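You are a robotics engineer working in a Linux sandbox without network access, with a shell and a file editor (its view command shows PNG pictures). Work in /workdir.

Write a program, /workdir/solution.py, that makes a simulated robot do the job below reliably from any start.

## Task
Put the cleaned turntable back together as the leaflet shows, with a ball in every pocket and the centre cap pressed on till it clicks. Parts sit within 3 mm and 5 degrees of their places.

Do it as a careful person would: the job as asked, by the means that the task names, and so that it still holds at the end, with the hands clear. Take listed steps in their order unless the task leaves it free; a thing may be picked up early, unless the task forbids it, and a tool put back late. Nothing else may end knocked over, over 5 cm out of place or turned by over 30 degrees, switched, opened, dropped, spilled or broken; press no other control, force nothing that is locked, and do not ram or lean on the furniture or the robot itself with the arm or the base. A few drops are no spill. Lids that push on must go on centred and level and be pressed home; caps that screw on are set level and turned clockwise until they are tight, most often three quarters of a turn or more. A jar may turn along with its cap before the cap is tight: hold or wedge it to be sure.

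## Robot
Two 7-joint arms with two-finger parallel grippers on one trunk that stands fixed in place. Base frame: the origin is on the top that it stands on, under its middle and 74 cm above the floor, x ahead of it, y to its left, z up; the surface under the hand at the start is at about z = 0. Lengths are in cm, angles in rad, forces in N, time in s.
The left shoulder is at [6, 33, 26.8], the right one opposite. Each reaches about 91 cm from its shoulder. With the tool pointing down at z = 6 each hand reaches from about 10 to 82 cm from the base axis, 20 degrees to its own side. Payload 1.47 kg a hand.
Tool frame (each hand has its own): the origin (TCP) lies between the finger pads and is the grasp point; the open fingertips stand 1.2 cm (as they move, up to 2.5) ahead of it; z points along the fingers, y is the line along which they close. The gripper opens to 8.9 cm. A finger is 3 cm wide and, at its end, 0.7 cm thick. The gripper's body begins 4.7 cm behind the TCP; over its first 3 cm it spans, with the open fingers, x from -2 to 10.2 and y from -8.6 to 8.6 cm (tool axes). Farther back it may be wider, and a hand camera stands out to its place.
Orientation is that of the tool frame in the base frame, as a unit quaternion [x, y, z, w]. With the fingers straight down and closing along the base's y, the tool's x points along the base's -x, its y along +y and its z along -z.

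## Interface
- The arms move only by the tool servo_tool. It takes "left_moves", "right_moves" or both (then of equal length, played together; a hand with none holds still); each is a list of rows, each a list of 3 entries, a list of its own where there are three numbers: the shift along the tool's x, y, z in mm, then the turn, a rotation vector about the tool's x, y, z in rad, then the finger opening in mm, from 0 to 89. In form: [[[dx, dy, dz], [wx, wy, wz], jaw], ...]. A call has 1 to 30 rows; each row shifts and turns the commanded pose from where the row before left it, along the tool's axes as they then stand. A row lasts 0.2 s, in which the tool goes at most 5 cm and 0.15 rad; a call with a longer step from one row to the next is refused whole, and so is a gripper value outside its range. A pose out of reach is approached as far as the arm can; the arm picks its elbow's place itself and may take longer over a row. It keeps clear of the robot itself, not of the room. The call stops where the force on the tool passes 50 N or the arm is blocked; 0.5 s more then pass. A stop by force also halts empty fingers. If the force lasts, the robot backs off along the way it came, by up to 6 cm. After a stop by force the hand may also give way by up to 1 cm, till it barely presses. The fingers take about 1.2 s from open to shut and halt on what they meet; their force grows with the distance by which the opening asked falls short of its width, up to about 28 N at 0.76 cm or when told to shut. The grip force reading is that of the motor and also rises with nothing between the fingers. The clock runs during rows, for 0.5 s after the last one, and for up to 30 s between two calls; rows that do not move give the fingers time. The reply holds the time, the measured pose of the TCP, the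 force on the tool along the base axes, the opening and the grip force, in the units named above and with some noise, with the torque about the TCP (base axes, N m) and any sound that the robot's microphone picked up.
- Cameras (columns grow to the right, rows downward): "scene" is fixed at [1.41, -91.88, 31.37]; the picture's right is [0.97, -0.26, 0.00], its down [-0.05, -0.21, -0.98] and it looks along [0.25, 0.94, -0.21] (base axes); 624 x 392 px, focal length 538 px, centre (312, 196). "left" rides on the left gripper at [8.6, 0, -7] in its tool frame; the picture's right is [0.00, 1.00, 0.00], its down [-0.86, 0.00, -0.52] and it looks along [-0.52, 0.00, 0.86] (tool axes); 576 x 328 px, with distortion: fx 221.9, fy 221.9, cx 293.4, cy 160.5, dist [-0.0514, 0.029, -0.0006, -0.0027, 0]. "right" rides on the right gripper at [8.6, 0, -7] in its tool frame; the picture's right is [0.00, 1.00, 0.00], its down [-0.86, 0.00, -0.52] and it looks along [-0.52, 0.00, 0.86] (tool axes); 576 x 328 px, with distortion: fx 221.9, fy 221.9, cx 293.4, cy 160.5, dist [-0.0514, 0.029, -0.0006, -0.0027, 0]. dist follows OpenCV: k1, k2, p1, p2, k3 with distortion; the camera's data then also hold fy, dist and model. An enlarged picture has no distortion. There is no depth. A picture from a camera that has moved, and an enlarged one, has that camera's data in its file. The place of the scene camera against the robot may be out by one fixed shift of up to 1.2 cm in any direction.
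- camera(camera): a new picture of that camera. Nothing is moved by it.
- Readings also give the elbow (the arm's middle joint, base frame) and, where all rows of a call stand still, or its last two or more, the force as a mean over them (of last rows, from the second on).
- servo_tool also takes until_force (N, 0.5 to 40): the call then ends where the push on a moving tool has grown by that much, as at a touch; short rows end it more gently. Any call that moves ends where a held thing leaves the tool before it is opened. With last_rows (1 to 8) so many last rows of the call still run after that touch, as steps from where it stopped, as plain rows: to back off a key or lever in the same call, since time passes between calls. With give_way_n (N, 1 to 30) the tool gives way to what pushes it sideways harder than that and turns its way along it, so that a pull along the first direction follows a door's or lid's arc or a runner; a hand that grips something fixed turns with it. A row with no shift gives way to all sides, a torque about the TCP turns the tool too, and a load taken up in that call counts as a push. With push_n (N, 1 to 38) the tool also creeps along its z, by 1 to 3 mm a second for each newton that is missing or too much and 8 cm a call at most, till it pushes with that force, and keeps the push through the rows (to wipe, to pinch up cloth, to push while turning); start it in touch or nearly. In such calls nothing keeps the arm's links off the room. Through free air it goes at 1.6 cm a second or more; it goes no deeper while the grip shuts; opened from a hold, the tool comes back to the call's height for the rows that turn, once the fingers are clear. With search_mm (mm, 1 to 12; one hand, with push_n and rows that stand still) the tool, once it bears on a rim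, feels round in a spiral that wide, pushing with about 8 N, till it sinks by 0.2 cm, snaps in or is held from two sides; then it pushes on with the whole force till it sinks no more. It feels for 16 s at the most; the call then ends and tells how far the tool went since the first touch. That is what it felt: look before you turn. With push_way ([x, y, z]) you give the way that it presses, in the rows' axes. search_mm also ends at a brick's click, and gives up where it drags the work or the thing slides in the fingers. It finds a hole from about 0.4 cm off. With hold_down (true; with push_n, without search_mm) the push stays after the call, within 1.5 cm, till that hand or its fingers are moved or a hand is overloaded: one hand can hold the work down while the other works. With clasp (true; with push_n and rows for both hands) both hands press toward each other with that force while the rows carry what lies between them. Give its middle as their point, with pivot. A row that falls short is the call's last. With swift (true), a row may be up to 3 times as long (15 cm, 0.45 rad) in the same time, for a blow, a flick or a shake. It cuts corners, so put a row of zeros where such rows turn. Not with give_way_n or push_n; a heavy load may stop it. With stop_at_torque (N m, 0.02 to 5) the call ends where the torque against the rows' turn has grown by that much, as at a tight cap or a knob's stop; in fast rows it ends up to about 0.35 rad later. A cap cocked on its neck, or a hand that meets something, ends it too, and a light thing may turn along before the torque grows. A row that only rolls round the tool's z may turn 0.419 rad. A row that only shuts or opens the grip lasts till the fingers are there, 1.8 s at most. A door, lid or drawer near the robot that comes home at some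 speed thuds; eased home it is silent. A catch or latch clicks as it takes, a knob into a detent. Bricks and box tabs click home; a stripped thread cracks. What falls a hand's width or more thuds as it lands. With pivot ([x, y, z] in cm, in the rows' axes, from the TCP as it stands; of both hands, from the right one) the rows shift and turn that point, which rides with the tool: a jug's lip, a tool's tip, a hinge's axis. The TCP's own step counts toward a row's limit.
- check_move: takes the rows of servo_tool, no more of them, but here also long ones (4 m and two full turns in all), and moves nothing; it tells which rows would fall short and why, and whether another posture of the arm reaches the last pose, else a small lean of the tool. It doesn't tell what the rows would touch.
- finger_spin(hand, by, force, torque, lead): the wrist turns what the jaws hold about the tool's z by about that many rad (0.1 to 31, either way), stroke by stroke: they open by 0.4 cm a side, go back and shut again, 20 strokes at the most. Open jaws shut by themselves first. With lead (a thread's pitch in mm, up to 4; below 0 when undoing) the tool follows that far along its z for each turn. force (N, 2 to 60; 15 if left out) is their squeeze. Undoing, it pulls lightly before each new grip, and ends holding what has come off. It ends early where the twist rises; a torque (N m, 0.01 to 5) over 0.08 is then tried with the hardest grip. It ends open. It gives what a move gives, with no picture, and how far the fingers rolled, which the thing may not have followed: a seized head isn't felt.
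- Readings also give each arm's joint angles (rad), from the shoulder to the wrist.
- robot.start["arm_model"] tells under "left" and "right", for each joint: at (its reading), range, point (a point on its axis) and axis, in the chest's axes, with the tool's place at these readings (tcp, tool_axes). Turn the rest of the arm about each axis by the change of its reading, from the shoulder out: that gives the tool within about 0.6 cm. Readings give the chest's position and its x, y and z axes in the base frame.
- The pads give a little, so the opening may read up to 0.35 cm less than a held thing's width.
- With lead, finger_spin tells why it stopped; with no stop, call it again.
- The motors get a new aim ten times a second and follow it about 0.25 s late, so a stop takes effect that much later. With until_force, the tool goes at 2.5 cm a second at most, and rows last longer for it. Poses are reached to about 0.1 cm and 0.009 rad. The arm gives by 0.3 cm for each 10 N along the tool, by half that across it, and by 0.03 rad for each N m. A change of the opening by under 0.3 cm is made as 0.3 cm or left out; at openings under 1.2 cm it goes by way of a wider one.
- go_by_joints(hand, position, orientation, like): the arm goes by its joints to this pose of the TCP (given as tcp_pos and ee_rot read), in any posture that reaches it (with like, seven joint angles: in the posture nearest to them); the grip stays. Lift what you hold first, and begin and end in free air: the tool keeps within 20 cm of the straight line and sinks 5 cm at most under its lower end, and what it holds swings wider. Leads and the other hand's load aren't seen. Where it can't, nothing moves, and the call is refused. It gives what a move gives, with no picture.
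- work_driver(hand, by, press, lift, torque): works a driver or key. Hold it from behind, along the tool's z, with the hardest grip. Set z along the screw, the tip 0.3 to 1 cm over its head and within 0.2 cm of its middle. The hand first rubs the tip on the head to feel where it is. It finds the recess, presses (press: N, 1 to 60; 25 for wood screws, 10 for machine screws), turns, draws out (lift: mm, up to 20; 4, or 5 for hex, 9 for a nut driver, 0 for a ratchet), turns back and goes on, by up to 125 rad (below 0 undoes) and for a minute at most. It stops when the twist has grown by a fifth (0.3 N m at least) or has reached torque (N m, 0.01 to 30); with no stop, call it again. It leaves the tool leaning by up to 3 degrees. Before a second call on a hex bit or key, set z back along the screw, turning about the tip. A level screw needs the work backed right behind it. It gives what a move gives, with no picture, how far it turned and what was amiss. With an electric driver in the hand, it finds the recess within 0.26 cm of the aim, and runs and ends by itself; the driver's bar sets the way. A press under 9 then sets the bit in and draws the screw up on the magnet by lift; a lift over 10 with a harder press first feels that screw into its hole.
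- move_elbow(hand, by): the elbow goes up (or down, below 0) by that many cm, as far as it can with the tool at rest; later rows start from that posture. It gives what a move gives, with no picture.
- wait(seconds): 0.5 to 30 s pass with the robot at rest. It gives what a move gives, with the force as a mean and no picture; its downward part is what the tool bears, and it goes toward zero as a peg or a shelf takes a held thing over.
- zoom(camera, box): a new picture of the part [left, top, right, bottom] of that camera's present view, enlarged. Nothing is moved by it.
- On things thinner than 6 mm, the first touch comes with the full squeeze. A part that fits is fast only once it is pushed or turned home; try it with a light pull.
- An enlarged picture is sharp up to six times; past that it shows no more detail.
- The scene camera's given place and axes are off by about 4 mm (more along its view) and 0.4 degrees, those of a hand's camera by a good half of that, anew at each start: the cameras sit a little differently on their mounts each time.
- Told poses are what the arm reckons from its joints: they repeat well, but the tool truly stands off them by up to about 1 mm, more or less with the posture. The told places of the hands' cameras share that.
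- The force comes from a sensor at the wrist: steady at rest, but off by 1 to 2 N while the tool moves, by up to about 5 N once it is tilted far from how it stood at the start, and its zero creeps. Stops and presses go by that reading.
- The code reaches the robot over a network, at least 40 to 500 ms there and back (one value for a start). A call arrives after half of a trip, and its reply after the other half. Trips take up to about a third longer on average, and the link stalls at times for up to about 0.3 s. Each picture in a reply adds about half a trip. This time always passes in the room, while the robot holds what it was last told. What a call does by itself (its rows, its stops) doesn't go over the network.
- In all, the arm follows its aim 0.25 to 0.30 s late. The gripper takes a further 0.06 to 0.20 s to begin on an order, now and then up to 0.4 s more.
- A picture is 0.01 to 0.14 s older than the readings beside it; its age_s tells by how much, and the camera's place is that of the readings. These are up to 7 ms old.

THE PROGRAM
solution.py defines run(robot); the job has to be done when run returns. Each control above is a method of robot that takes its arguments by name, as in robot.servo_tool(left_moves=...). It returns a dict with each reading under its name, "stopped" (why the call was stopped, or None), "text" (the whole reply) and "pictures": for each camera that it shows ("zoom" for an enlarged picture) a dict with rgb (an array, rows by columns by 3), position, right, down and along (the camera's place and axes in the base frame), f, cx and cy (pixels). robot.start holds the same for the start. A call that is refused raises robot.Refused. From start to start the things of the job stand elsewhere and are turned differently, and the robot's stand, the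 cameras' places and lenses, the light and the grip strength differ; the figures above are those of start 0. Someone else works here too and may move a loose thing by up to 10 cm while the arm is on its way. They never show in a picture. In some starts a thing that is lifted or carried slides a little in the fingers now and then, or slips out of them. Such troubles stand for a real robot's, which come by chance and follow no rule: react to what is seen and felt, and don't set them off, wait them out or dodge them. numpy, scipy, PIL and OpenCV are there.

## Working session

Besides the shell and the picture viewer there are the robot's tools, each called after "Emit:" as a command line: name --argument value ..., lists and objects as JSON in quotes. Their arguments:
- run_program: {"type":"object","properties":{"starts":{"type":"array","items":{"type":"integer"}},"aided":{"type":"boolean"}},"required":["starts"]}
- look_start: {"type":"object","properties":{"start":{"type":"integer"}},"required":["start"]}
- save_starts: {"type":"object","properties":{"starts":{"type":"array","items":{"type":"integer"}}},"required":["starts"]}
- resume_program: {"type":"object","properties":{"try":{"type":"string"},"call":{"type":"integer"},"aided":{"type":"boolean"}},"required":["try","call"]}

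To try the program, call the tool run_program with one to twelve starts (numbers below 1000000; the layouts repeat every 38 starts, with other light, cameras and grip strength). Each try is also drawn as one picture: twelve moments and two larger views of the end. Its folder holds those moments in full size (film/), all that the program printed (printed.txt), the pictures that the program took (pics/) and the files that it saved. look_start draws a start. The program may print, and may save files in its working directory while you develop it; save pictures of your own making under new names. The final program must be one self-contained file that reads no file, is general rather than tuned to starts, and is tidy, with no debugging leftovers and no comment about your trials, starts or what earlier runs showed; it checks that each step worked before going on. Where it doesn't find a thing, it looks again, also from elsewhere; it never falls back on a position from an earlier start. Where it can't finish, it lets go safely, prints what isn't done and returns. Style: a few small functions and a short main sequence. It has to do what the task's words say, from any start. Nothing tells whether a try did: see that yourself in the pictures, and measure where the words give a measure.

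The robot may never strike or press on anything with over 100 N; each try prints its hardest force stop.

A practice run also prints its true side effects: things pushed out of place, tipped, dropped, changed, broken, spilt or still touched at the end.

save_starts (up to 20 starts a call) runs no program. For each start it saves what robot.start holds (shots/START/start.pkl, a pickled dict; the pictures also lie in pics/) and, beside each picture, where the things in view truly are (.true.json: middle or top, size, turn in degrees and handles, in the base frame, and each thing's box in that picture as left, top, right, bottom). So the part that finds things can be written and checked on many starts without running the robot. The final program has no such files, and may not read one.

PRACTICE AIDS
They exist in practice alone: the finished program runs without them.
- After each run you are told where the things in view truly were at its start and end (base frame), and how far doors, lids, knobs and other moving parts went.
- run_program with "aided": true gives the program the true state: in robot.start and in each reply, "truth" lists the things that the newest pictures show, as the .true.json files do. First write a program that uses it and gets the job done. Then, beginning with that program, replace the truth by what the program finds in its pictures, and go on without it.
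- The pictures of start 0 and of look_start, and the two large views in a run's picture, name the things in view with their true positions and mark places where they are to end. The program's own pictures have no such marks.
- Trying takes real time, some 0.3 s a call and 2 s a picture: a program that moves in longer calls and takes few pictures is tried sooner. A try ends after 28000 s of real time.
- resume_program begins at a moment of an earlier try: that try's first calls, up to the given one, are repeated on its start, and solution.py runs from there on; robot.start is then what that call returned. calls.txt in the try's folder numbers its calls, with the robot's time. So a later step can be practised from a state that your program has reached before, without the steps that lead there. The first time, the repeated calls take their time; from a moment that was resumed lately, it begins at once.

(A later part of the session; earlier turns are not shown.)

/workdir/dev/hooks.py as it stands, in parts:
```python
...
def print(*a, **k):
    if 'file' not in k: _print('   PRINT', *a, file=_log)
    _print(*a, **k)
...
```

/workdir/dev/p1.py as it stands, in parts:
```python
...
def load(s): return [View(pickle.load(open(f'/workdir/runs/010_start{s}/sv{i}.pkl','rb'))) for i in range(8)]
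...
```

View /workdir/runs/022_start2/film.png

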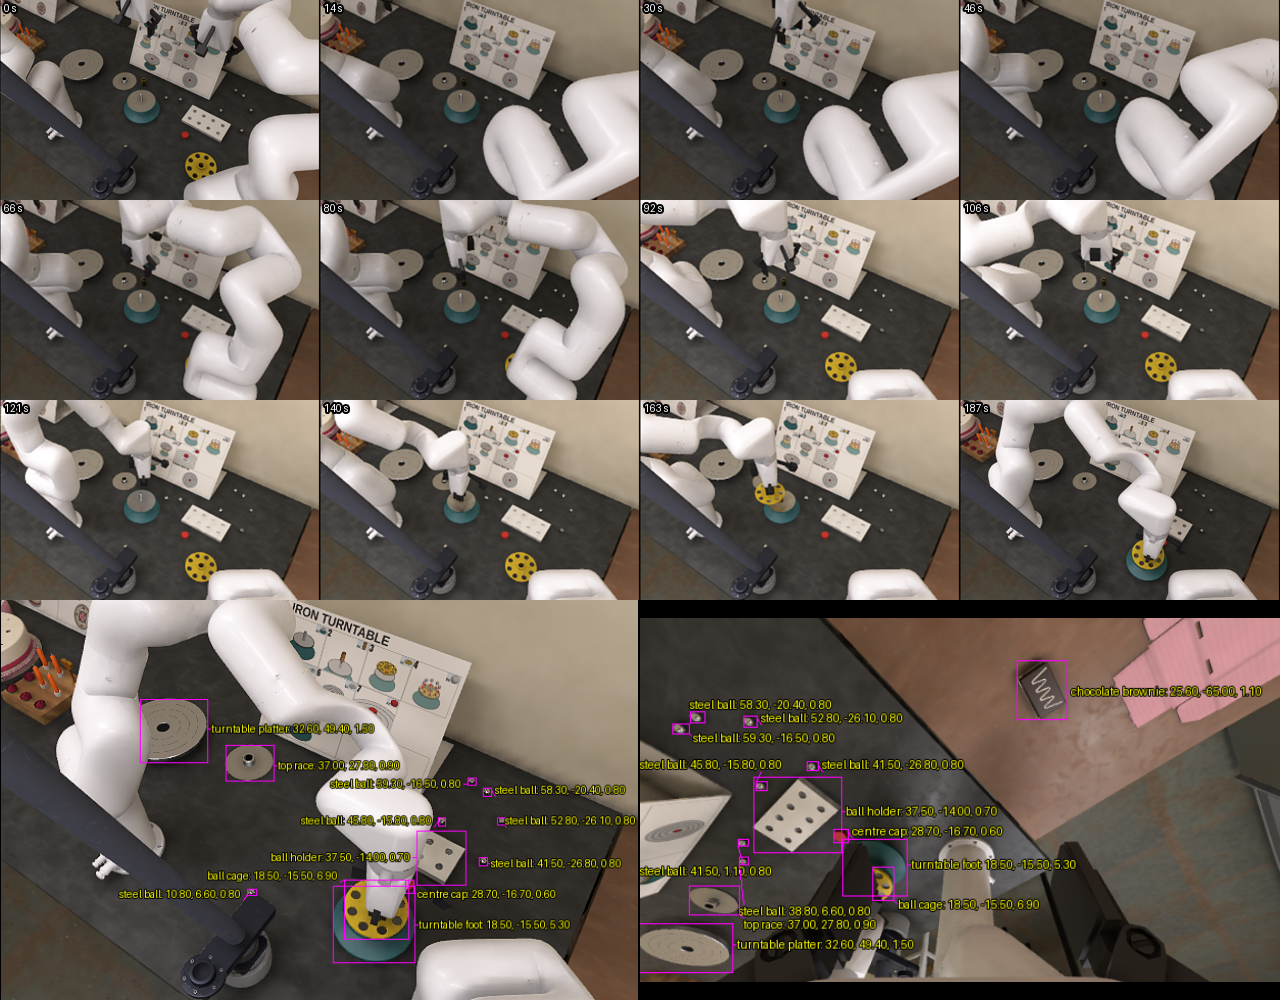

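```bash
cd /workdir/runs; for s in 0 5 14 17; do echo "=== $s"; grep -n -B7 -A2 "PRINT" 022_start$s/log.txt | grep -v "zoom\|SURVEY" | cut -c1-250 | head -${N:-42}; done
```

```text
=== 0
384-   SEE platter [ 33.31 -13.     7.9 ] off [-0.04 -0.11] dr=-0.105 q=0.90 s=0.59 TRUE d=[ 0.29 -0.1 ] z=7.9 tilt=0 z0 7.9
386-   SEE centre cap [ 34.86 -17.24  12.79] off [ 0.09 -0.68] dr=-0.082 q=0.45 s=0.33 TRUE d=[0.04 0.54] z=12.8 tilt=0 z0 12.79
387-364 t=665.5 r [33.18, -12.21, 14.16] F [0.4, 0.0, 0.4] w 2.76 g 27.7 slide_on<put_on<mount  
388-365 t=667.4 r [33.23, -12.17, 13.9] F [0.7, 0.1, 1.2] w 2.76 g 27.7 feel<slide_on<put_on<mount stopped in row 5 (right hand): TOUCH 
389-366 t=685.0 r [34.08, -12.1, 13.89] F [-3.8, 3.0, 9.0] w 2.76 g 28.0 push<slide_on<put_on<mount  {'the right tool went since the first touch': [0.84, -0.06, -0.01]}
390:   PRINT Once more, as the centre cap does not go on.
391-368 t=690.2 r [45.97, 3.45, 4.45] F [0.4, -0.2, 0.3] w 2.76 g 27.9 approach<set_down<let_go  
392-369 t=692.6 r [46.04, 3.53, 2.83] F [0.3, 0.0, 0.8] w 2.76 g 27.6 feel<set_down<let_go stopped in row 6 (right hand): TOUCH 
--
436-412 t=796.1 r [33.54, -12.92, 14.0] F [0.5, 0.1, 0.2] w 0.0 g 23.1 feel<press_home<check_seat<mount stopped in row 7 (right hand): TOUCH 
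437-413 t=801.6 r [33.57, -12.9, 13.52] F [-0.5, -0.7, 7.9] w 0.0 g 22.2 push<press_home<check_seat<mount  
438-414 t=807.2 r [33.57, -12.9, 13.52] F [-0.6, -0.7, 7.9] w 0.0 g 22.1 push<press_home<check_seat<mount  
439-415 t=812.7 r [33.57, -12.92, 13.5] F [-1.0, -0.5, 13.7] w 0.0 g 22.5 push<press_home<check_seat<mount  
440-416 t=818.2 r [33.55, -12.93, 13.48] F [-0.5, 0.1, 20.7] w 0.0 g 22.1 push<press_home<check_seat<mount  
441-417 t=823.8 r [33.51, -12.97, 13.36] F [-0.1, 0.0, 24.8] w 0.0 g 22.6 push<press_home<check_seat<mount  {'heard': 'snap'}
442-418 t=825.3 r [33.09, -13.4, 14.1] F [0.3, 0.2, 0.4] w 0.0 g 22.8 shift<press_home<check_seat<mount  
443:   PRINT The turntable is together, and its cap has clicked.
444-419 t=829.9 r [30.26, -53.46, 34.1] F [0.5, 0.3, 0.4] w 0.0 g 23.0 travel<park<let_go  
445-END 829.9 calls 419 pics 86
=== 5
85-   SEE foot [33.59  6.95  0.  ] off [ 0.05 -0.01] dr=0.009 q=1.00 s=0.68 TRUE d=[0.01 0.05] z=0.0 tilt=0 z0 0.0
87-   SEE cage [30.54  9.88 12.82] off [-0.07  0.23] dr=0.061 q=0.43 s=0.38 TRUE d=[ 0.16 -0.28] z=12.8 tilt=0 z0 12.82
88-72 t=158.7 l [33.62, 6.68, 13.34] F [0.2, 0.2, -0.1] w 2.75 g 27.6 slide_on<put_on<mount  
89-73 t=160.6 l [33.64, 6.7, 12.94] F [0.3, 0.4, 0.4] w 2.75 g 27.8 feel<slide_on<put_on<mount stopped in row 6 (left hand): TOUCH 
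90-74 t=168.1 l [33.45, 6.68, 12.88] F [2.1, 0.8, -0.2] w 2.75 g 27.6 push<slide_on<put_on<mount stopped in row 23 (left hand): it sank and bears again, or is held from two sides {'the left tool went since the first touch': [-0.25, 0.02, -0.05]}
91:   PRINT Once more, as the cage does not go on.
92-76 t=172.7 l [17.8, -21.27, 5.1] F [0.1, 0.6, -0.4] w 2.75 g 27.4 approach<set_down<let_go  
93-77 t=174.6 l [17.81, -21.24, 3.22] F [0.3, 0.4, 1.9] w 2.75 g 28.1 feel<set_down<let_go  
--
356-331 check left hand would fall short: row 3, 4, 5, 6, 7, 8, 9 (row 3: the arm would meet the robot's body; short by 3.3 cm and 0.244 rad; no clear posture reach
357-332 check left hand would fall short: row 5, 6, 7, 8, 9 (row 5: the arm would meet the robot's body; short by 3.0 cm and 0.052 rad; another posture of the arm r
358-333 check left hand would fall short: row 3, 4, 5, 6, 7, 8, 9 (row 3: the arm would meet the robot's body; short by 1.6 cm and 0.332 rad; another posture of the
359-334 check left hand would fall short: row 3, 4, 5, 6, 7, 8, 9 (row 3: the arm would meet the robot's body; short by 1.9 cm and 0.401 rad; another posture of the
360-335 check left hand would fall short: row 3, 4, 5, 6, 7, 8, 9 (row 3: the arm would meet the robot's body; short by 3.9 cm and 0.332 rad; another posture of the
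361-336 check left hand would fall short: row 5, 6, 7, 8, 9 (row 5: the arm would meet the robot's body; short by 2.2 cm and 0.035 rad; no clear posture reaches the
362-338 t=643.3 l [42.14, 9.2, 32.7] F [-0.3, 0.3, 1.8] w 0.0 g 21.8 approach<put_platter<mount M [0.11, -0.34, 0.09] q [0.178, 0.815, 0.037, 1.133, 0.927, 2.541, 2.431] stopped in row 28 (left hand): the held thing left the tool {'the left forearm l
363:   PRINT Once more, as the platter is not in the fingers.
364-339 t=644.5 l [42.13, 9.22, 32.73] F [-0.3, 0.2, 1.2] w 0.99 g 0.1 set_jaw<let_go  
365-340 t=649.4 l [30.37, 53.59, 33.97] F [-0.4, 0.4, 0.5] w 0.99 g 0.1 travel<park<let_go  
--
384-359 camera right pic 89 survey
386-361 t=710.7 r [33.57, 6.85, 15.43] F [0.1, 0.2, 0.0] w 3.84 g 0.0 approach<press_home<check_seat<mount  
387-362 t=711.5 r [33.58, 6.85, 15.44] F [0.1, 0.1, -0.1] w 3.84 g 0.0 set_jaw<press_home<check_seat<mount  
388-363 t=713.8 r [33.6, 6.87, 13.19] F [0.2, 0.1, 0.2] w 3.84 g 0.0 feel<press_home<check_seat<mount  
389-364 t=719.1 r [33.68, 6.96, 11.13] F [0.3, 0.8, 7.1] w 3.87 g 1.0 push<press_home<check_seat<mount  
390-365 t=720.3 r [33.61, 6.86, 12.76] F [0.2, 0.3, -0.1] w 3.84 g 0.0 shift<press_home<check_seat<mount  
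391:   PRINT Once more, as the platter is not felt at its seat.
392-366 t=727.0 r [30.58, -53.52, 34.28] F [0.1, 0.3, 0.0] w 3.84 g 0.1 travel<park<let_go  
393-367 t=731.8 l [32.9, 48.01, 34.93] F [-0.2, 0.5, 0.1] w 8.88 g 0.1 travel<survey  
--
409-383 camera right pic 97 survey
411-385 t=779.9 r [33.6, 6.82, 15.38] F [0.2, 0.1, 0.0] w 3.84 g 0.1 approach<press_home<check_seat<mount  
412-386 t=780.7 r [33.61, 6.82, 15.38] F [0.3, 0.2, -0.1] w 3.84 g 0.1 set_jaw<press_home<check_seat<mount  
413-387 t=783.0 r [33.62, 6.89, 13.18] F [0.2, 0.1, 0.2] w 3.84 g 0.0 feel<press_home<check_seat<mount  
414-388 t=788.2 r [33.62, 6.92, 10.34] F [-0.3, 0.3, 6.1] w 3.84 g 0.0 push<press_home<check_seat<mount  
415-389 t=789.5 r [33.6, 6.85, 11.98] F [0.2, 0.2, -0.1] w 3.84 g 0.0 shift<press_home<check_seat<mount  
416:   PRINT Once more, as the platter is not felt at its seat.
417-390 t=796.2 r [30.66, -53.65, 33.74] F [0.2, 0.3, 0.0] w 3.84 g 0.0 travel<park<let_go  
418-391 t=800.9 l [35.96, 44.95, 34.97] F [-0.3, 0.4, 0.2] w 8.88 g 0.1 travel<survey  
--
434-407 camera right pic 105 survey
436-409 t=848.8 r [33.52, 6.88, 15.37] F [0.4, -0.1, -0.2] w 3.87 g 0.0 approach<press_home<check_seat<mount  
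=== 14
310-288 t=486.0 l [35.95, -0.95, 33.96] F [-0.1, 0.0, 0.5] w 8.87 g 0.1 travel<put_platter<mount M [0.01, -0.03, 0.02] q [0.284, -0.105, 0.531, 1.82, 0.054, 1.412, -2.285]  {'the right wrist leant on something, up to 13 N': ''}
311-289 t=487.2 l [34.66, -3.02, 29.02] F [-0.3, 0.0, 0.3] w 8.87 g 0.0 travel<put_platter<mount M [0.0, -0.05, 0.01] q [0.319, -0.073, 0.559, 1.93, 0.042, 1.274, -2.353]  {'the right wrist leant on something, up to 14 N': ''}
313-   SEE spindle [33.72 -2.93  0.  ] off [ 0.06 -0.02] dr=0.013 q=0.87 s=0.73 TRUE d=[-0.12 -0.07] z=0.0 tilt=0 z0 0.0
314-291 check right hand would fall short: row 6, 7, 8, 9 (row 6: the arm would meet the robot's body; short by 5.0 cm and 0.105 rad; no clear posture reaches the l
315-292 check right hand would fall short: row 6, 7, 8, 9 (row 6: the arm would meet the robot's body; short by 5.7 cm and 0.175 rad; no clear posture reaches the l
316-294 t=488.9 r [40.89, 29.83, 7.13] F [0.0, 0.3, -6.3] w 0.99 g 27.8 approach<put_platter<mount M [-0.15, 0.13, -0.02] q [-1.445, -1.288, 2.498, 1.71, 0.583, -0.845, -1.164] stopped in row 1 (right hand): the arm was blocked {'the right wrist lean
317:   PRINT Once more, as the right arm was stopped on its way.
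318-295 t=495.5 l [33.1, 51.09, 33.96] F [0.1, -0.3, 0.3] w 8.87 g 0.0 travel<park<let_go  {'the right wrist leant on something, up to 14 N': ''}
319-296 t=496.7 l [30.45, 53.64, 33.96] F [0.2, 0.1, 0.3] w 8.87 g 0.0 travel<park<let_go  {'the right wrist leant on something, up to 11 N': ''}
320-298 t=498.4 r [40.73, 29.66, 9.21] F [0.1, 0.7, -6.6] w 0.99 g 27.8 approach<put_back_platter<let_go M [-0.11, 0.1, -0.05] q [-1.415, -1.309, 2.461, 1.71, 0.635, -0.899, -1.159] stopped in row 5 (right hand): the arm was blocked {'the right wrist
321:   PRINT Stopped, as the right arm was stopped on its way. Not mounted: platter, centre cap
322-300 t=499.9 r [40.92, 29.36, 9.49] F [-0.2, 0.5, -5.9] w 0.99 g 28.4 approach<put_back_platter<let_go M [-0.19, 0.18, -0.08] q [-1.431, -1.299, 2.48, 1.71, 0.639, -0.92, -1.183] stopped in row 4 (right hand): the arm was blocked {'the right wrist
323-Traceback (most recent call last):
--
333-  File "solution.py", line 900, in put_back_platter
334-    approach(bench, [(0, arm, [level])], step=3, turn=0.08)
335-    ~~~~~~~~^^^^^^^^^^^^^^^^^^^^^^^^^^^^^^^^^^^^^^^^^^^^^^^
336-  File "solution.py", line 631, in approach
337-    raise Trouble(f"the {arm.side} arm was stopped on its way")
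338-<run_path>.Trouble: the right arm was stopped on its way
339-
340:   PRINT ^^^^^^^^^^^^^^^^^^^^^^^^^^^^^^^^^^
341-  File "solution.py", line 631, in approach
342-    raise Trouble(f"the {arm.side} arm was stopped on its way")
=== 17
281-258 t=477.0 r [30.35, -53.67, 33.84] F [0.6, 0.1, -0.2] w 7.05 g 0.1 travel<park<make_way<approach<hover_over<pick<put_on<mount  
282-260 t=481.0 l [46.22, 34.0, 9.07] F [-1.3, 0.2, 0.2] w 4.24 g 0.1 approach<hover_over<pick<put_on<mount  
284-   SEE top race [46.15 33.93  0.  ] off [-0.1  -0.07] dr=0.016 q=1.00 s=0.70 TRUE d=[-0.05 -0.03] z=0.0 tilt=0 z0 0.0
285-262 t=482.2 l [46.13, 33.91, 8.08] F [-0.7, 0.2, 0.3] w 4.24 g 0.2 pick<put_on<mount  
286-263 t=485.5 l [46.17, 33.91, 2.97] F [-0.7, 0.1, 0.2] w 4.24 g 0.1 feel<pick<put_on<mount  
287-264 t=487.3 l [46.17, 33.91, 2.96] F [-0.8, 0.1, 0.2] w 0.0 g 22.5 set_jaw<pick<put_on<mount  
288:   PRINT Once more, as the top race is not in the fingers.
289-265 t=488.6 l [46.17, 33.91, 2.96] F [-0.8, 0.1, 0.3] w 1.0 g 0.1 set_jaw<let_go  
290-266 t=492.6 l [30.41, 53.54, 33.85] F [-0.6, 0.0, -0.1] w 1.0 g 0.0 travel<park<let_go  
--
360-336 check left hand would fall short: row 5, 6, 7, 8, 9 (row 5: the arm would meet the robot's body; short by 0.8 cm and 0.035 rad; no clear posture reaches the
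361-337 check left hand would fall short: row 5, 6, 7, 8, 9 (row 5: the arm would meet the robot's body; short by 2.5 cm and 0.122 rad; another posture of the arm r
362-338 check left hand would fall short: row 5, 6, 7, 8, 9 (row 5: the arm would meet the robot's body; short by 4.8 cm and 0.279 rad; no clear posture reaches the
363-339 check left hand would fall short: row 6, 7, 8, 9 (row 6: the arm would meet the robot's body; short by 6.3 cm and 0.157 rad; another posture of the arm reac
364-340 check left hand would fall short: row 4, 5, 6, 7, 8, 9 (row 4: the arm would meet the robot's body; short by 3.0 cm and 0.175 rad; another posture of the ar
365-341 check left hand would fall short: row 6, 7, 8, 9 (row 6: the arm would meet the other arm; short by 7.6 cm and 0.157 rad; another posture of the arm reaches
366-343 t=650.0 l [42.09, 23.35, 34.14] F [-2.2, 1.4, 0.3] w 0.0 g 20.6 approach<put_platter<mount M [0.02, -0.01, 0.26] q [-0.304, 0.731, 0.37, 1.283, 0.642, 2.562, 2.402] stopped in row 25 (left hand): the force on the tool passed its limit at 53 N
367:   PRINT Once more, as the platter is not in the fingers.
368-344 t=651.1 l [42.09, 23.2, 33.8] F [-1.1, 0.7, -0.7] w 1.0 g 0.0 set_jaw<let_go  {'heard': 'thud'}
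369-345 t=655.9 l [30.43, 53.36, 33.52] F [-0.8, 0.0, 0.0] w 1.0 g 0.0 travel<park<let_go  
--
394-   SEE platter [29.36 47.32  0.  ] off [0.11 0.07] dr=-0.375 q=0.61 s=0.35 TRUE d=[-0.46 -0.12] z=-0.3 tilt=176 z0 0.0
395-371 t=732.8 l [24.05, 56.45, 10.63] F [-0.6, -0.1, -0.6] w 8.88 g 0.0 approach<pick_platter<put_platter<mount M [-0.02, -0.07, 0.09] q [-0.71, 0.522, -0.756, 2.185, 0.792, 1.822, -1.447]  
396-372 t=736.1 l [24.12, 56.3, 5.71] F [-0.7, -0.3, 0.0] w 8.88 g 0.0 feel<pick_platter<put_platter<mount M [0.07, -0.04, 0.11] q [-0.752, 0.654, -0.689, 2.164, 0.85, 1.766, -1.527]  
397-373 t=738.5 l [25.55, 53.76, 5.72] F [-1.9, 1.3, 1.0] w 8.91 g 0.5 feel<pick_platter<put_platter<mount M [0.11, 0.03, 0.09] q [-0.695, 0.595, -0.682, 2.255, 0.874, 1.71, -1.511]  
398-374 t=741.8 l [25.41, 53.98, 5.79] F [-0.5, -0.3, -0.2] w 1.59 g 0.1 pick_platter<put_platter<mount M [0.04, -0.04, 0.1] q [-0.787, 0.702, -0.625, 2.168, 0.876, 1.84, -1.55]  
399-375 t=743.1 l [25.41, 53.98, 5.79] F [-0.6, -0.5, -0.2] w 0.0 g 21.4 set_jaw<pick_platter<put_platter<mount M [0.04, -0.04, 0.12] q [-0.787, 0.702, -0.625, 2.166, 0.876, 1.84, -1.55]  
400:   PRINT Once more, as the platter is not in the fingers.
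401-376 t=744.4 l [25.41, 53.98, 5.78] F [-0.6, -0.4, -0.3] w 1.0 g 0.0 set_jaw<let_go  
402-377 t=749.1 l [30.5, 53.57, 33.96] F [-0.7, 0.0, 0.1] w 1.0 g 0.1 travel<park<let_go  
--
424-   SEE platter [30.81 45.07  0.  ] off [0.56 0.07] dr=-0.467 q=0.44 s=0.35 TRUE d=[-0.71  0.03] z=-0.3 tilt=176 z0 0.0
425-400 t=814.5 l [25.48, 54.13, 10.61] F [-0.8, -0.5, -0.1] w 8.88 g 0.0 approach<pick_platter<put_platter<mount M [0.07, -0.02, 0.12] q [-0.59, 0.497, -0.824, 2.26, 0.836, 1.806, -1.447]  
426-401 t=817.9 l [25.53, 54.14, 5.76] F [-0.9, -0.3, 0.1] w 8.88 g 0.1 feel<pick_platter<put_platter<mount M [0.07, -0.04, 0.13] q [-0.646, 0.641, -0.744, 2.232, 0.901, 1.759, -1.536]  
427-402 t=820.2 l [27.02, 51.56, 5.79] F [-1.1, 1.8, 1.2] w 8.91 g 0.6 feel<pick_platter<put_platter<mount M [0.16, 0.0, 0.08] q [-0.581, 0.578, -0.738, 2.321, 0.93, 1.703, -1.517]  
428-403 t=823.5 l [26.87, 51.86, 5.86] F [-0.6, -0.2, -0.1] w 1.57 g 0.0 pick_platter<put_platter<mount M [0.06, -0.03, 0.1] q [-0.681, 0.686, -0.674, 2.234, 0.93, 1.833, -1.562]  
429-404 t=824.9 l [26.87, 51.86, 5.85] F [-0.7, -0.3, -0.1] w 0.0 g 22.4 set_jaw<pick_platter<put_platter<mount M [0.05, -0.04, 0.12] q [-0.681, 0.686, -0.675, 2.234, 0.93, 1.833, -1.562]  
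430:   PRINT Once more, as the platter is not in the fingers.
431-405 t=826.2 l [26.87, 51.86, 5.85] F [-0.6, -0.3, -0.2] w 1.0 g 0.0 set_jaw<let_go  
432-406 t=831.0 l [30.47, 53.66, 34.08] F [-0.7, 0.0, 0.1] w 1.0 g 0.1 travel<park<let_go  
--
448-422 t=878.4 r [36.02, -12.02, 35.01] F [0.2, 0.4, -0.1] w 8.88 g 0.1 travel<survey  
```

```bash
cd /workdir/runs; sed -n '335,364p' 022_start5/log.txt | grep -v "check " | cut -c1-420; echo; sed -n '290,316p' 022_start14/log.txt | grep -v "check " | cut -c1-420; echo;  sed -n '335,367p' 022_start17/log.txt | grep -v "check " | cut -c1-520
```

```text
310 t=592.0 l [33.54, 6.92, 15.4] F [0.0, 0.1, 0.2] w 3.92 g 0.1 set_jaw<press_home<check_seat<mount  
311 t=596.5 l [33.58, 6.95, 10.34] F [-0.1, 0.1, 1.3] w 3.92 g 0.6 feel<press_home<check_seat<mount stopped in row 18 (left hand): TOUCH 
312 t=601.7 l [33.62, 6.91, 10.32] F [-2.0, 1.0, 8.3] w 3.92 g 0.4 push<press_home<check_seat<mount  
313 t=603.0 l [33.53, 6.97, 12.08] F [0.0, -0.2, 0.4] w 3.92 g 0.1 shift<press_home<check_seat<mount  
315 t=607.2 l [30.08, 44.2, 21.91] F [0.1, 0.2, 0.3] w 8.83 g 0.2 approach<pick_platter<put_platter<mount M [0.0, 0.0, -0.03] q [-0.71, -0.754, 0.236, 2.681, 0.171, 1.206, 0.812]  
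316 zoom left pic 80 look_closely<pick_platter<put_platter<mount
   SEE platter [30.01 42.26  0.  ] off [0.01 0.01] dr=-0.076 q=0.97 s=0.76 TRUE d=[-0.01  0.04] z=0.0 tilt=0 z0 0.0
318 t=614.9 l [35.17, 33.17, 10.48] F [-0.8, 1.1, 0.0] w 8.83 g 0.0 approach<pick_platter<put_platter<mount M [-0.03, -0.11, 0.0] q [-0.286, 0.597, 0.799, 2.115, -0.749, 1.888, 1.518]  
319 t=618.1 l [35.13, 33.19, 5.63] F [-0.4, 1.0, -0.1] w 8.83 g 0.0 feel<pick_platter<put_platter<mount M [0.0, -0.11, 0.02] q [-0.251, 0.728, 0.745, 2.094, -0.808, 1.836, 1.593]  
320 t=620.4 l [33.59, 35.79, 5.63] F [-0.5, 1.0, -0.4] w 8.83 g 0.1 feel<pick_platter<put_platter<mount M [0.02, -0.07, 0.02] q [-0.312, 0.667, 0.742, 2.194, -0.827, 1.78, 1.58]  
321 t=623.7 l [33.82, 35.44, 5.81] F [-0.4, 0.4, -0.9] w 1.6 g 0.4 pick_platter<put_platter<mount M [0.0, -0.1, 0.02] q [-0.213, 0.763, 0.677, 2.098, -0.82, 1.904, 1.607]  
322 t=625.0 l [33.82, 35.47, 5.77] F [-0.8, 1.5, 0.0] w 0.99 g 28.3 set_jaw<pick_platter<put_platter<mount M [0.04, -0.1, -0.02] q [-0.213, 0.764, 0.675, 2.098, -0.822, 1.904, 1.607]  
323 t=627.0 l [34.37, 34.46, 8.81] F [-0.4, 1.1, -4.5] w 0.99 g 27.0 pick_platter<put_platter<mount M [-0.35, -0.31, 0.04] q [-0.072, 0.888, 0.599, 1.941, -0.789, 2.168, 1.62]  
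324 t=633.7 r [35.95, 4.84, 33.97] F [0.1, 0.2, 0.1] w 8.48 g 0.0 travel<put_platter<mount M [-0.01, 0.01, -0.01] q [-0.124, 1.216, 2.115, 1.595, -1.148, 2.072, -1.457]  
325 t=635.0 r [34.5, 6.97, 28.94] F [-0.1, 0.1, 0.0] w 8.88 g 0.1 travel<put_platter<mount M [-0.01, 0.0, -0.01] q [-0.106, 1.302, 2.059, 1.703, -1.206, 1.998, -1.525]  
326 zoom right pic 81 find_axis<put_platter<mount
   SEE spindle [33.56  6.86  0.  ] off [ 0.   -0.02] dr=0.082 q=0.59 s=0.74 TRUE d=[0.04 0.14] z=0.0 tilt=0 z0 0.0
338 t=643.3 l [42.14, 9.2, 32.7] F [-0.3, 0.3, 1.8] w 0.0 g 21.8 approach<put_platter<mount M [0.11, -0.34, 0.09] q [0.178, 0.815, 0.037, 1.133, 0.927, 2.541, 2.431] stopped in row 28 (left hand): the held thing left the tool {'the left forearm leant on something, up to 8 N': '', 'heard': 'thud'}
   PRINT Once more, as the platter is not in the fingers.
339 t=644.5 l [42.13, 9.22, 32.73] F [-0.3, 0.2, 1.2] w 0.99 g 0.1 set_jaw<let_go  

267 t=435.8 l [33.67, -2.93, 15.34] F [0.1, 0.2, -0.1] w 3.83 g 0.0 set_jaw<press_home<check_seat<mount  
268 t=440.3 l [33.61, -2.97, 10.32] F [-0.3, 0.4, 0.9] w 3.83 g 0.1 feel<press_home<check_seat<mount stopped in row 18 (left hand): TOUCH 
269 t=445.5 l [33.62, -2.93, 10.31] F [0.1, 0.3, 6.7] w 3.83 g 0.1 push<press_home<check_seat<mount  
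270 t=446.8 l [33.56, -2.85, 11.97] F [-0.2, 0.3, 0.2] w 3.83 g 0.0 shift<press_home<check_seat<mount  
272 t=450.9 l [48.58, 35.89, 21.85] F [0.0, 0.3, 0.3] w 8.87 g 0.1 approach<pick_platter<put_platter<mount M [-0.04, -0.02, 0.01] q [-0.456, -0.136, 0.375, 2.208, 0.049, 1.065, -0.042]  
273 zoom left pic 69 look_closely<pick_platter<put_platter<mount
   SEE platter [46.52 35.67  0.  ] off [ 0.02 -0.08] dr=-0.042 q=1.00 s=0.79 TRUE d=[-0.02 -0.17] z=0.0 tilt=0 z0 0.0
275 t=457.8 l [30.55, 53.63, 33.99] F [-0.2, 0.1, 0.4] w 8.87 g 0.1 travel<park<make_way<approach<pick_platter<put_platter<mount M [-0.01, -0.04, 0.01] q [-0.803, -0.534, 0.079, 2.211, 0.038, 1.464, -0.038]  
281 t=465.6 r [39.17, 28.26, 22.51] F [0.3, 0.7, -1.7] w 8.55 g 0.1 approach<pick_platter<put_platter<mount M [0.1, -0.13, -0.03] q [-1.054, -1.037, 1.784, 1.997, -0.534, -0.511, -0.108]  
282 t=467.9 r [39.21, 28.31, 10.93] F [-0.1, 0.6, -1.7] w 8.84 g 0.0 approach<pick_platter<put_platter<mount M [0.11, -0.16, -0.06] q [-1.269, -1.077, 2.288, 1.974, 0.239, -0.627, -0.871]  
283 t=471.2 r [39.14, 28.28, 5.86] F [0.1, 0.6, -1.6] w 8.84 g 0.1 feel<pick_platter<put_platter<mount M [0.1, -0.14, -0.04] q [-1.353, -1.168, 2.419, 1.895, 0.37, -0.688, -0.983]  
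284 t=473.4 r [41.3, 30.35, 5.79] F [-0.3, 0.4, -1.6] w 8.84 g 0.3 feel<pick_platter<put_platter<mount M [0.07, -0.13, -0.07] q [-1.41, -1.216, 2.407, 1.772, 0.342, -0.627, -0.967]  
285 t=476.6 r [41.03, 30.1, 5.98] F [-0.1, 1.0, -2.6] w 1.57 g 1.0 pick_platter<put_platter<mount M [0.09, -0.16, -0.13] q [-1.403, -1.3, 2.428, 1.73, 0.517, -0.75, -1.061]  
286 t=477.8 r [41.03, 30.11, 5.95] F [-0.3, 1.1, -1.6] w 0.99 g 28.0 set_jaw<pick_platter<put_platter<mount M [0.09, -0.15, -0.13] q [-1.403, -1.3, 2.428, 1.73, 0.515, -0.75, -1.061]  
287 t=479.2 r [40.88, 29.83, 7.04] F [0.2, 0.8, -5.4] w 0.99 g 27.9 pick_platter<put_platter<mount M [-0.14, 0.11, -0.08] q [-1.426, -1.29, 2.473, 1.723, 0.574, -0.822, -1.138] stopped in row 4 (right hand): the arm was blocked {'the right wrist leant on something, up to 33 N': ''}
288 t=486.0 l [35.95, -0.95, 33.96] F [-0.1, 0.0, 0.5] w 8.87 g 0.1 travel<put_platter<mount M [0.01, -0.03, 0.02] q [0.284, -0.105, 0.531, 1.82, 0.054, 1.412, -2.285]  {'the right wrist leant on something, up to 13 N': ''}
289 t=487.2 l [34.66, -3.02, 29.02] F [-0.3, 0.0, 0.3] w 8.87 g 0.0 travel<put_platter<mount M [0.0, -0.05, 0.01] q [0.319, -0.073, 0.559, 1.93, 0.042, 1.274, -2.353]  {'the right wrist leant on something, up to 14 N': ''}
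290 zoom left pic 70 find_axis<put_platter<mount
   SEE spindle [33.72 -2.93  0.  ] off [ 0.06 -0.02] dr=0.013 q=0.87 s=0.73 TRUE d=[-0.12 -0.07] z=0.0 tilt=0 z0 0.0
294 t=488.9 r [40.89, 29.83, 7.13] F [0.0, 0.3, -6.3] w 0.99 g 27.8 approach<put_platter<mount M [-0.15, 0.13, -0.02] q [-1.445, -1.288, 2.498, 1.71, 0.583, -0.845, -1.164] stopped in row 1 (right hand): the arm was blocked {'the right wrist leant on something, up to 36 N': ''}

310 t=599.1 l [30.63, 29.97, 2.88] F [-0.7, 0.2, 0.1] w 4.16 g 0.0 feel<pick<mount  
311 t=600.7 l [30.64, 29.98, 2.9] F [-0.8, 0.1, 0.4] w 2.73 g 28.1 set_jaw<pick<mount  
312 t=602.0 l [30.58, 29.98, 5.37] F [-0.7, 0.0, -0.2] w 2.73 g 27.9 shift<pick<mount  
314 t=604.9 l [34.02, 39.06, 4.85] F [-0.7, 0.1, 0.0] w 2.73 g 27.7 approach<set_down<mount  
315 t=606.8 l [34.04, 39.1, 2.89] F [-0.5, -0.1, 1.5] w 2.73 g 28.2 feel<set_down<mount  
316 t=608.1 l [34.01, 39.09, 2.84] F [-0.7, 0.1, 0.1] w 3.59 g 0.2 set_jaw<release<set_down<mount  
317 t=609.2 l [34.02, 39.03, 4.32] F [-0.7, 0.1, -0.1] w 3.59 g 0.0 shift<release<set_down<mount  
319 t=612.7 l [18.23, 55.92, 22.01] F [-0.7, 0.2, 0.1] w 8.88 g 0.0 approach<pick_platter<put_platter<mount M [-0.03, -0.07, 0.0] q [-2.805, 1.504, 2.29, 2.588, -0.904, 1.864, 1.717]  
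320 zoom left pic 79 look_closely<pick_platter<put_platter<mount
   SEE platter [18.84 54.09  0.  ] off [0.09 0.09] dr=-0.048 q=1.00 s=0.73 TRUE d=[-0.14  0.01] z=0.0 tilt=0 z0 0.0
326 t=621.6 l [29.02, 51.39, 10.61] F [-1.2, 0.6, -0.7] w 8.88 g 0.1 approach<pick_platter<put_platter<mount M [-0.03, 0.04, 0.04] q [-1.246, 0.929, 1.14, 2.004, -0.848, 2.155, 1.761]  
327 t=624.9 l [29.0, 51.41, 5.81] F [-0.9, 1.0, -0.5] w 8.88 g 0.0 feel<pick_platter<put_platter<mount M [-0.04, 0.03, 0.08] q [-1.197, 1.018, 1.052, 1.988, -0.911, 2.091, 1.794]  
328 t=627.2 l [26.09, 52.14, 5.78] F [-0.8, 0.8, -0.4] w 8.88 g 0.1 feel<pick_platter<put_platter<mount M [-0.04, 0.02, 0.06] q [-1.29, 0.981, 1.07, 2.094, -0.93, 2.058, 1.792]  
329 t=630.5 l [26.42, 52.09, 5.88] F [-1.4, 0.9, -1.7] w 1.59 g 0.9 pick_platter<put_platter<mount M [0.01, 0.03, 0.06] q [-1.171, 1.026, 0.979, 2.0, -0.901, 2.145, 1.808]  
330 t=631.9 l [26.42, 52.09, 5.86] F [-1.0, 1.0, -0.5] w 1.0 g 27.5 set_jaw<pick_platter<put_platter<mount M [0.01, 0.02, 0.06] q [-1.173, 1.025, 0.979, 2.002, -0.902, 2.145, 1.808]  
331 t=634.0 l [27.59, 51.74, 8.92] F [-0.5, 1.2, -5.6] w 1.0 g 28.1 pick_platter<put_platter<mount M [-0.08, -0.33, 0.12] q [-1.004, 1.103, 0.878, 1.829, -0.826, 2.375, 1.824]  
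332 t=641.0 r [36.48, 14.65, 33.79] F [0.5, -0.3, -0.2] w 8.88 g 0.1 travel<put_platter<mount M [0.05, 0.07, -0.01] q [0.183, 1.026, 1.798, 1.225, -1.105, 1.941, -1.676]  
333 t=642.3 r [34.48, 17.3, 28.8] F [0.6, -0.2, 0.0] w 8.88 g 0.1 travel<put_platter<mount M [0.04, 0.1, -0.01] q [0.211, 1.107, 1.772, 1.321, -1.155, 1.861, -1.728]  
334 zoom right pic 80 find_axis<put_platter<mount
   SEE spindle [33.49 16.9   0.  ] off [-0.17 -0.17] dr=0.095 q=0.52 s=0.71 TRUE d=[0.11 0.1 ] z=0.0 tilt=0 z0 0.0
343 t=650.0 l [42.09, 23.35, 34.14] F [-2.2, 1.4, 0.3] w 0.0 g 20.6 approach<put_platter<mount M [0.02, -0.01, 0.26] q [-0.304, 0.731, 0.37, 1.283, 0.642, 2.562, 2.402] stopped in row 25 (left hand): the force on the tool passed its limit at 53 N (the readings are from after the stop) {'the left upper arm leant on something, up to 6 N': ''}
   PRINT Once more, as the platter is not in the fingers.
```

View /workdir/runs/022_start14/film.png

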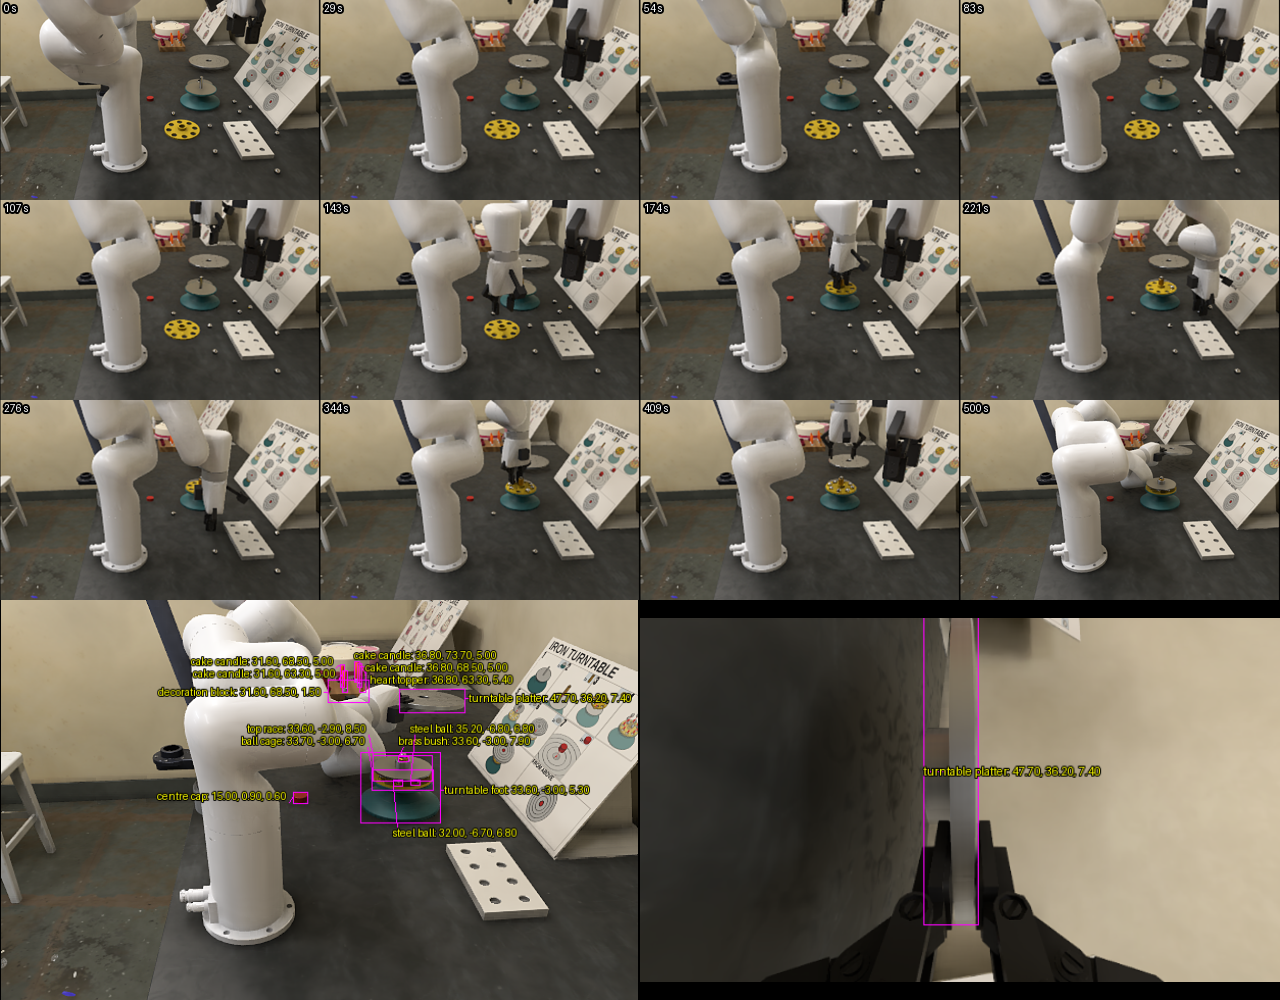

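```bash
cd /workdir/dev && cat > k1.py <<'EOF'
import pickle, numpy as np, re, sys
from scipy.spatial.transform import Rotation as R
np.set_printoptions(precision=3, suppress=True, linewidth=200)
def model(s, side):
    st = pickle.load(open(f'/workdir/shots/{s}/start.pkl','rb')); return st['arm_model'][side], st
m, st = model(5,'left')
if __name__=='__main__':
  for k,v in m.items(): print(k, np.array(v))
  print(st['chest position'], st['chest axes'])
def fk(m, q):
    rot, pos = np.eye(3), np.zeros(3); pts=[]; axs=[]
    for p,a,d in zip(np.array(m['point']), np.array(m['axis']), q-np.array(m['at'])):
        pts.append(rot@p+pos); axs.append(rot@a)
        r = R.from_rotvec(a/np.linalg.norm(a)*d).as_matrix()
        pos = pos + rot@(p - r@p); rot = rot@r
    return np.array(pts), np.array(axs), rot@np.array(m['tcp'])+pos, rot@np.array(m['tool_axes']).T
def follow(m, q, pos, rot, n=40, w=np.ones(7)):
    _,_,p0,r0 = fk(m,q); sp = R.from_matrix(rot@r0.T).as_rotvec()
    for t in list(np.linspace(0,1,n)[1:])+[1,1]:
        pts,axs,p,r = fk(m,q)
        J = np.vstack([np.cross(axs, p-pts).T/100, axs.T])*w
        e = np.r_[(p0+(pos-p0)*t-p)/100, R.from_matrix(R.from_rotvec(sp*t).as_matrix()@r0@r.T).as_rotvec()]
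        q = q + w*(J.T@np.linalg.solve(J@J.T+1e-8*np.eye(6), e))
    return q
if __name__=='__main__':
  for s in (5,14,17,0,9):
    last={}
    for l in open(f'/workdir/runs/022_start{s}/log.txt'):
        g = re.match(r'(\d+) t=\S+ ([lr]) (\[.*?\]) .* g \S+ (\S+) M .* q (\[.*?\])', l)
        if not g: continue
        side = 'left' if g[2]=='l' else 'right'; m,st = model(s,side); q=np.array(eval(g[5]))
        if side in last and not g[4].startswith(('approach','travel','set_jaw')):
            _,_,p,r = fk(m,q); qq = follow(m,last[side],p,r)
            print(s,g[1],side[0],'dq',q-last[side],'err',qq-q)
        last[side]=q
EOF
python3 k1.py | head -70
```

```text
at [ 1.06  -0.411 -0.403  2.197 -0.162  1.33  -2.415]
range [[-3.054  3.054]
 [-2.025  2.059]
 [-3.054  3.054]
 [-0.052  3.159]
 [-3.054  3.054]
 [-1.658  3.107]
 [-3.054  3.054]]
point [[ 6.   33.    0.  ]
 [ 6.   33.    0.  ]
 [ 0.28 43.21 26.87]
 [ 4.24 40.35 28.8 ]
 [31.28 17.96 28.  ]
 [31.28 17.96 28.  ]
 [36.95 12.91 18.29]]
axis [[ 0.     0.    -1.   ]
 [ 0.873  0.489  0.   ]
 [ 0.195 -0.348 -0.917]
 [ 0.627  0.763 -0.157]
 [-0.725  0.645  0.24 ]
 [ 0.665  0.747  0.   ]
 [ 0.001 -0.001  1.   ]]
slides [False False False False False False False]
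tcp [36.94 12.92  3.31]
tool_axes [[-1.     0.001  0.001]
 [ 0.001  1.     0.001]
 [-0.001  0.001 -1.   ]]
[0.02, 0.01, 26.8] [[1.0, 0.0004, 0.0], [-0.0004, 1.0, 0.0], [0.0, 0.0, 1.0]]
5 319 l dq [ 0.035  0.131 -0.054 -0.021 -0.059 -0.052  0.075] err [ 0.006 -0.004 -0.006  0.001  0.003 -0.004 -0.003]
5 320 l dq [-0.061 -0.061 -0.003  0.1   -0.019 -0.056 -0.013] err [-0.006  0.004  0.007 -0.001 -0.003  0.004  0.003]
5 321 l dq [ 0.099  0.096 -0.065 -0.096  0.007  0.124  0.027] err [-0.006  0.003  0.006 -0.001 -0.002  0.003  0.003]
5 323 l dq [ 0.141  0.124 -0.076 -0.157  0.033  0.264  0.013] err [ 0.006 -0.003 -0.007  0.001  0.002 -0.004 -0.004]
14 283 r dq [-0.084 -0.091  0.131 -0.079  0.131 -0.061 -0.112] err [ 0.058 -0.048 -0.092  0.013 -0.065  0.02   0.141]
14 284 r dq [-0.057 -0.048 -0.012 -0.123 -0.028  0.061  0.016] err [-0.005  0.004  0.009 -0.001  0.006 -0.002 -0.013]
14 285 r dq [ 0.007 -0.084  0.021 -0.042  0.175 -0.123 -0.094] err [ 0.04  -0.033 -0.064  0.012 -0.022  0.021  0.086]
14 287 r dq [-0.023  0.01   0.045 -0.007  0.059 -0.072 -0.077] err [ 0.04  -0.029 -0.06   0.011 -0.01   0.023  0.072]
17 327 l dq [ 0.049  0.089 -0.088 -0.016 -0.063 -0.064  0.033] err [-0.003  0.005  0.004 -0.001 -0.002  0.004  0.003]
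17 328 l dq [-0.093 -0.037  0.018  0.106 -0.019 -0.033 -0.002] err [ 0.001 -0.001 -0.001  0.     0.001 -0.001 -0.001]
17 329 l dq [ 0.119  0.045 -0.091 -0.094  0.029  0.087  0.016] err [-0.007  0.009  0.009 -0.001 -0.004  0.008  0.006]
17 331 l dq [ 0.169  0.078 -0.101 -0.173  0.076  0.23   0.016] err [ 0.007 -0.008 -0.01   0.002  0.003 -0.007 -0.007]
17 372 l dq [-0.042  0.132  0.067 -0.021  0.058 -0.056 -0.08 ] err [ 0.007  0.003 -0.007 -0.001  0.003  0.004 -0.003]
17 373 l dq [ 0.057 -0.059  0.007  0.091  0.024 -0.056  0.016] err [ 0.005  0.002 -0.005 -0.     0.002  0.003 -0.002]
17 374 l dq [-0.092  0.107  0.057 -0.087  0.002  0.13  -0.039] err [ 0.002  0.001 -0.002 -0.     0.001  0.001 -0.001]
17 401 l dq [-0.056  0.144  0.08  -0.028  0.065 -0.047 -0.089] err [ 0.008  0.005 -0.009 -0.001  0.003  0.005 -0.003]
17 402 l dq [ 0.065 -0.063  0.006  0.089  0.029 -0.056  0.019] err [ 0.004  0.002 -0.004 -0.     0.001  0.002 -0.001]
17 403 l dq [-0.1    0.108  0.064 -0.087  0.     0.13  -0.045] err [ 0.003  0.002 -0.003 -0.     0.001  0.002 -0.001]
17 452 l dq [ 0.18  -0.188 -0.218 -0.019 -0.124 -0.167  0.01 ] err [ 0.007  0.006 -0.005 -0.001  0.008  0.003 -0.007]
17 453 l dq [ 0.016  0.012  0.052  0.068  0.069 -0.073 -0.014] err [-0.009 -0.009  0.006  0.001 -0.01  -0.004  0.009]
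17 454 l dq [ 0.035 -0.119 -0.104 -0.068 -0.052  0.073 -0.005] err [ 0.004  0.004 -0.003 -0.     0.004  0.002 -0.004]
17 481 l dq [ 0.223 -0.19  -0.267 -0.022 -0.124 -0.176  0.001] err [ 0.006  0.006 -0.004 -0.001  0.007  0.003 -0.006]
17 482 l dq [ 0.014 -0.014  0.058  0.057  0.056 -0.084  0.   ] err [ 0.004  0.004 -0.002 -0.     0.005  0.002 -0.004]
17 483 l dq [ 0.044 -0.108 -0.12  -0.064 -0.045  0.079 -0.017] err [-0.003 -0.003  0.002  0.    -0.004 -0.002  0.003]
0 289 l dq [-0.051  0.405  0.127 -0.071  0.227  0.153 -0.286] err [-0.016 -0.008  0.015  0.001 -0.004 -0.008  0.004]
0 290 l dq [ 0.069 -0.069  0.037  0.056  0.076 -0.066  0.033] err [ 0.009  0.003 -0.008 -0.     0.002  0.004 -0.001]
0 291 l dq [-0.133  0.171  0.083 -0.077  0.004  0.189 -0.106] err [ 0.004  0.002 -0.004 -0.     0.001  0.002 -0.001]
0 293 l dq [-0.19   0.176  0.091 -0.126 -0.093  0.298 -0.108] err [-0.009 -0.005  0.008  0.001 -0.002 -0.006  0.003]
0 300 l dq [-0.037  0.082  0.021 -0.04  -0.004  0.016 -0.043] err [ 0.008  0.003 -0.01   0.     0.004  0.006  0.   ]
0 301 l dq [-0.021  0.057  0.023 -0.028  0.009  0.009 -0.03 ] err [ 0.006  0.002 -0.006  0.     0.003  0.004  0.   ]
0 303 l dq [-0.087  0.049 -0.059 -0.063 -0.082  0.098 -0.012] err [-0.008 -0.003  0.01   0.    -0.005 -0.006  0.   ]
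9 355 l dq [ 0.03   0.014 -0.133 -0.044 -0.077 -0.04  -0.07 ] err [ 0.001 -0.002 -0.     0.     0.002 -0.001 -0.001]
9 356 l dq [ 0.059 -0.004 -0.03   0.042 -0.042 -0.094  0.044] err [-0.003  0.007 -0.    -0.001 -0.007  0.005  0.005]
9 357 l dq [-0.034  0.061 -0.047 -0.042  0.096  0.04  -0.109] err [-0.011  0.022 -0.    -0.003 -0.025  0.015  0.018]
9 359 l dq [-0.006 -0.007 -0.017 -0.061  0.344  0.082 -0.251] err [-0.077  0.149 -0.007 -0.015 -0.173  0.067  0.14 ]
9 366 l dq [ 0.001  0.007 -0.054 -0.05  -0.021  0.035 -0.049] err [ 0.001 -0.002  0.     0.     0.002 -0.001 -0.001]
9 367 l dq [ 0.013  0.014 -0.047 -0.03  -0.009  0.005 -0.042] err [-0.002  0.004 -0.    -0.    -0.005  0.002  0.004]
9 369 l dq [-0.054 -0.032  0.054 -0.113  0.052  0.173 -0.02 ] err [-0.001  0.003  0.    -0.    -0.003  0.001  0.002]
```

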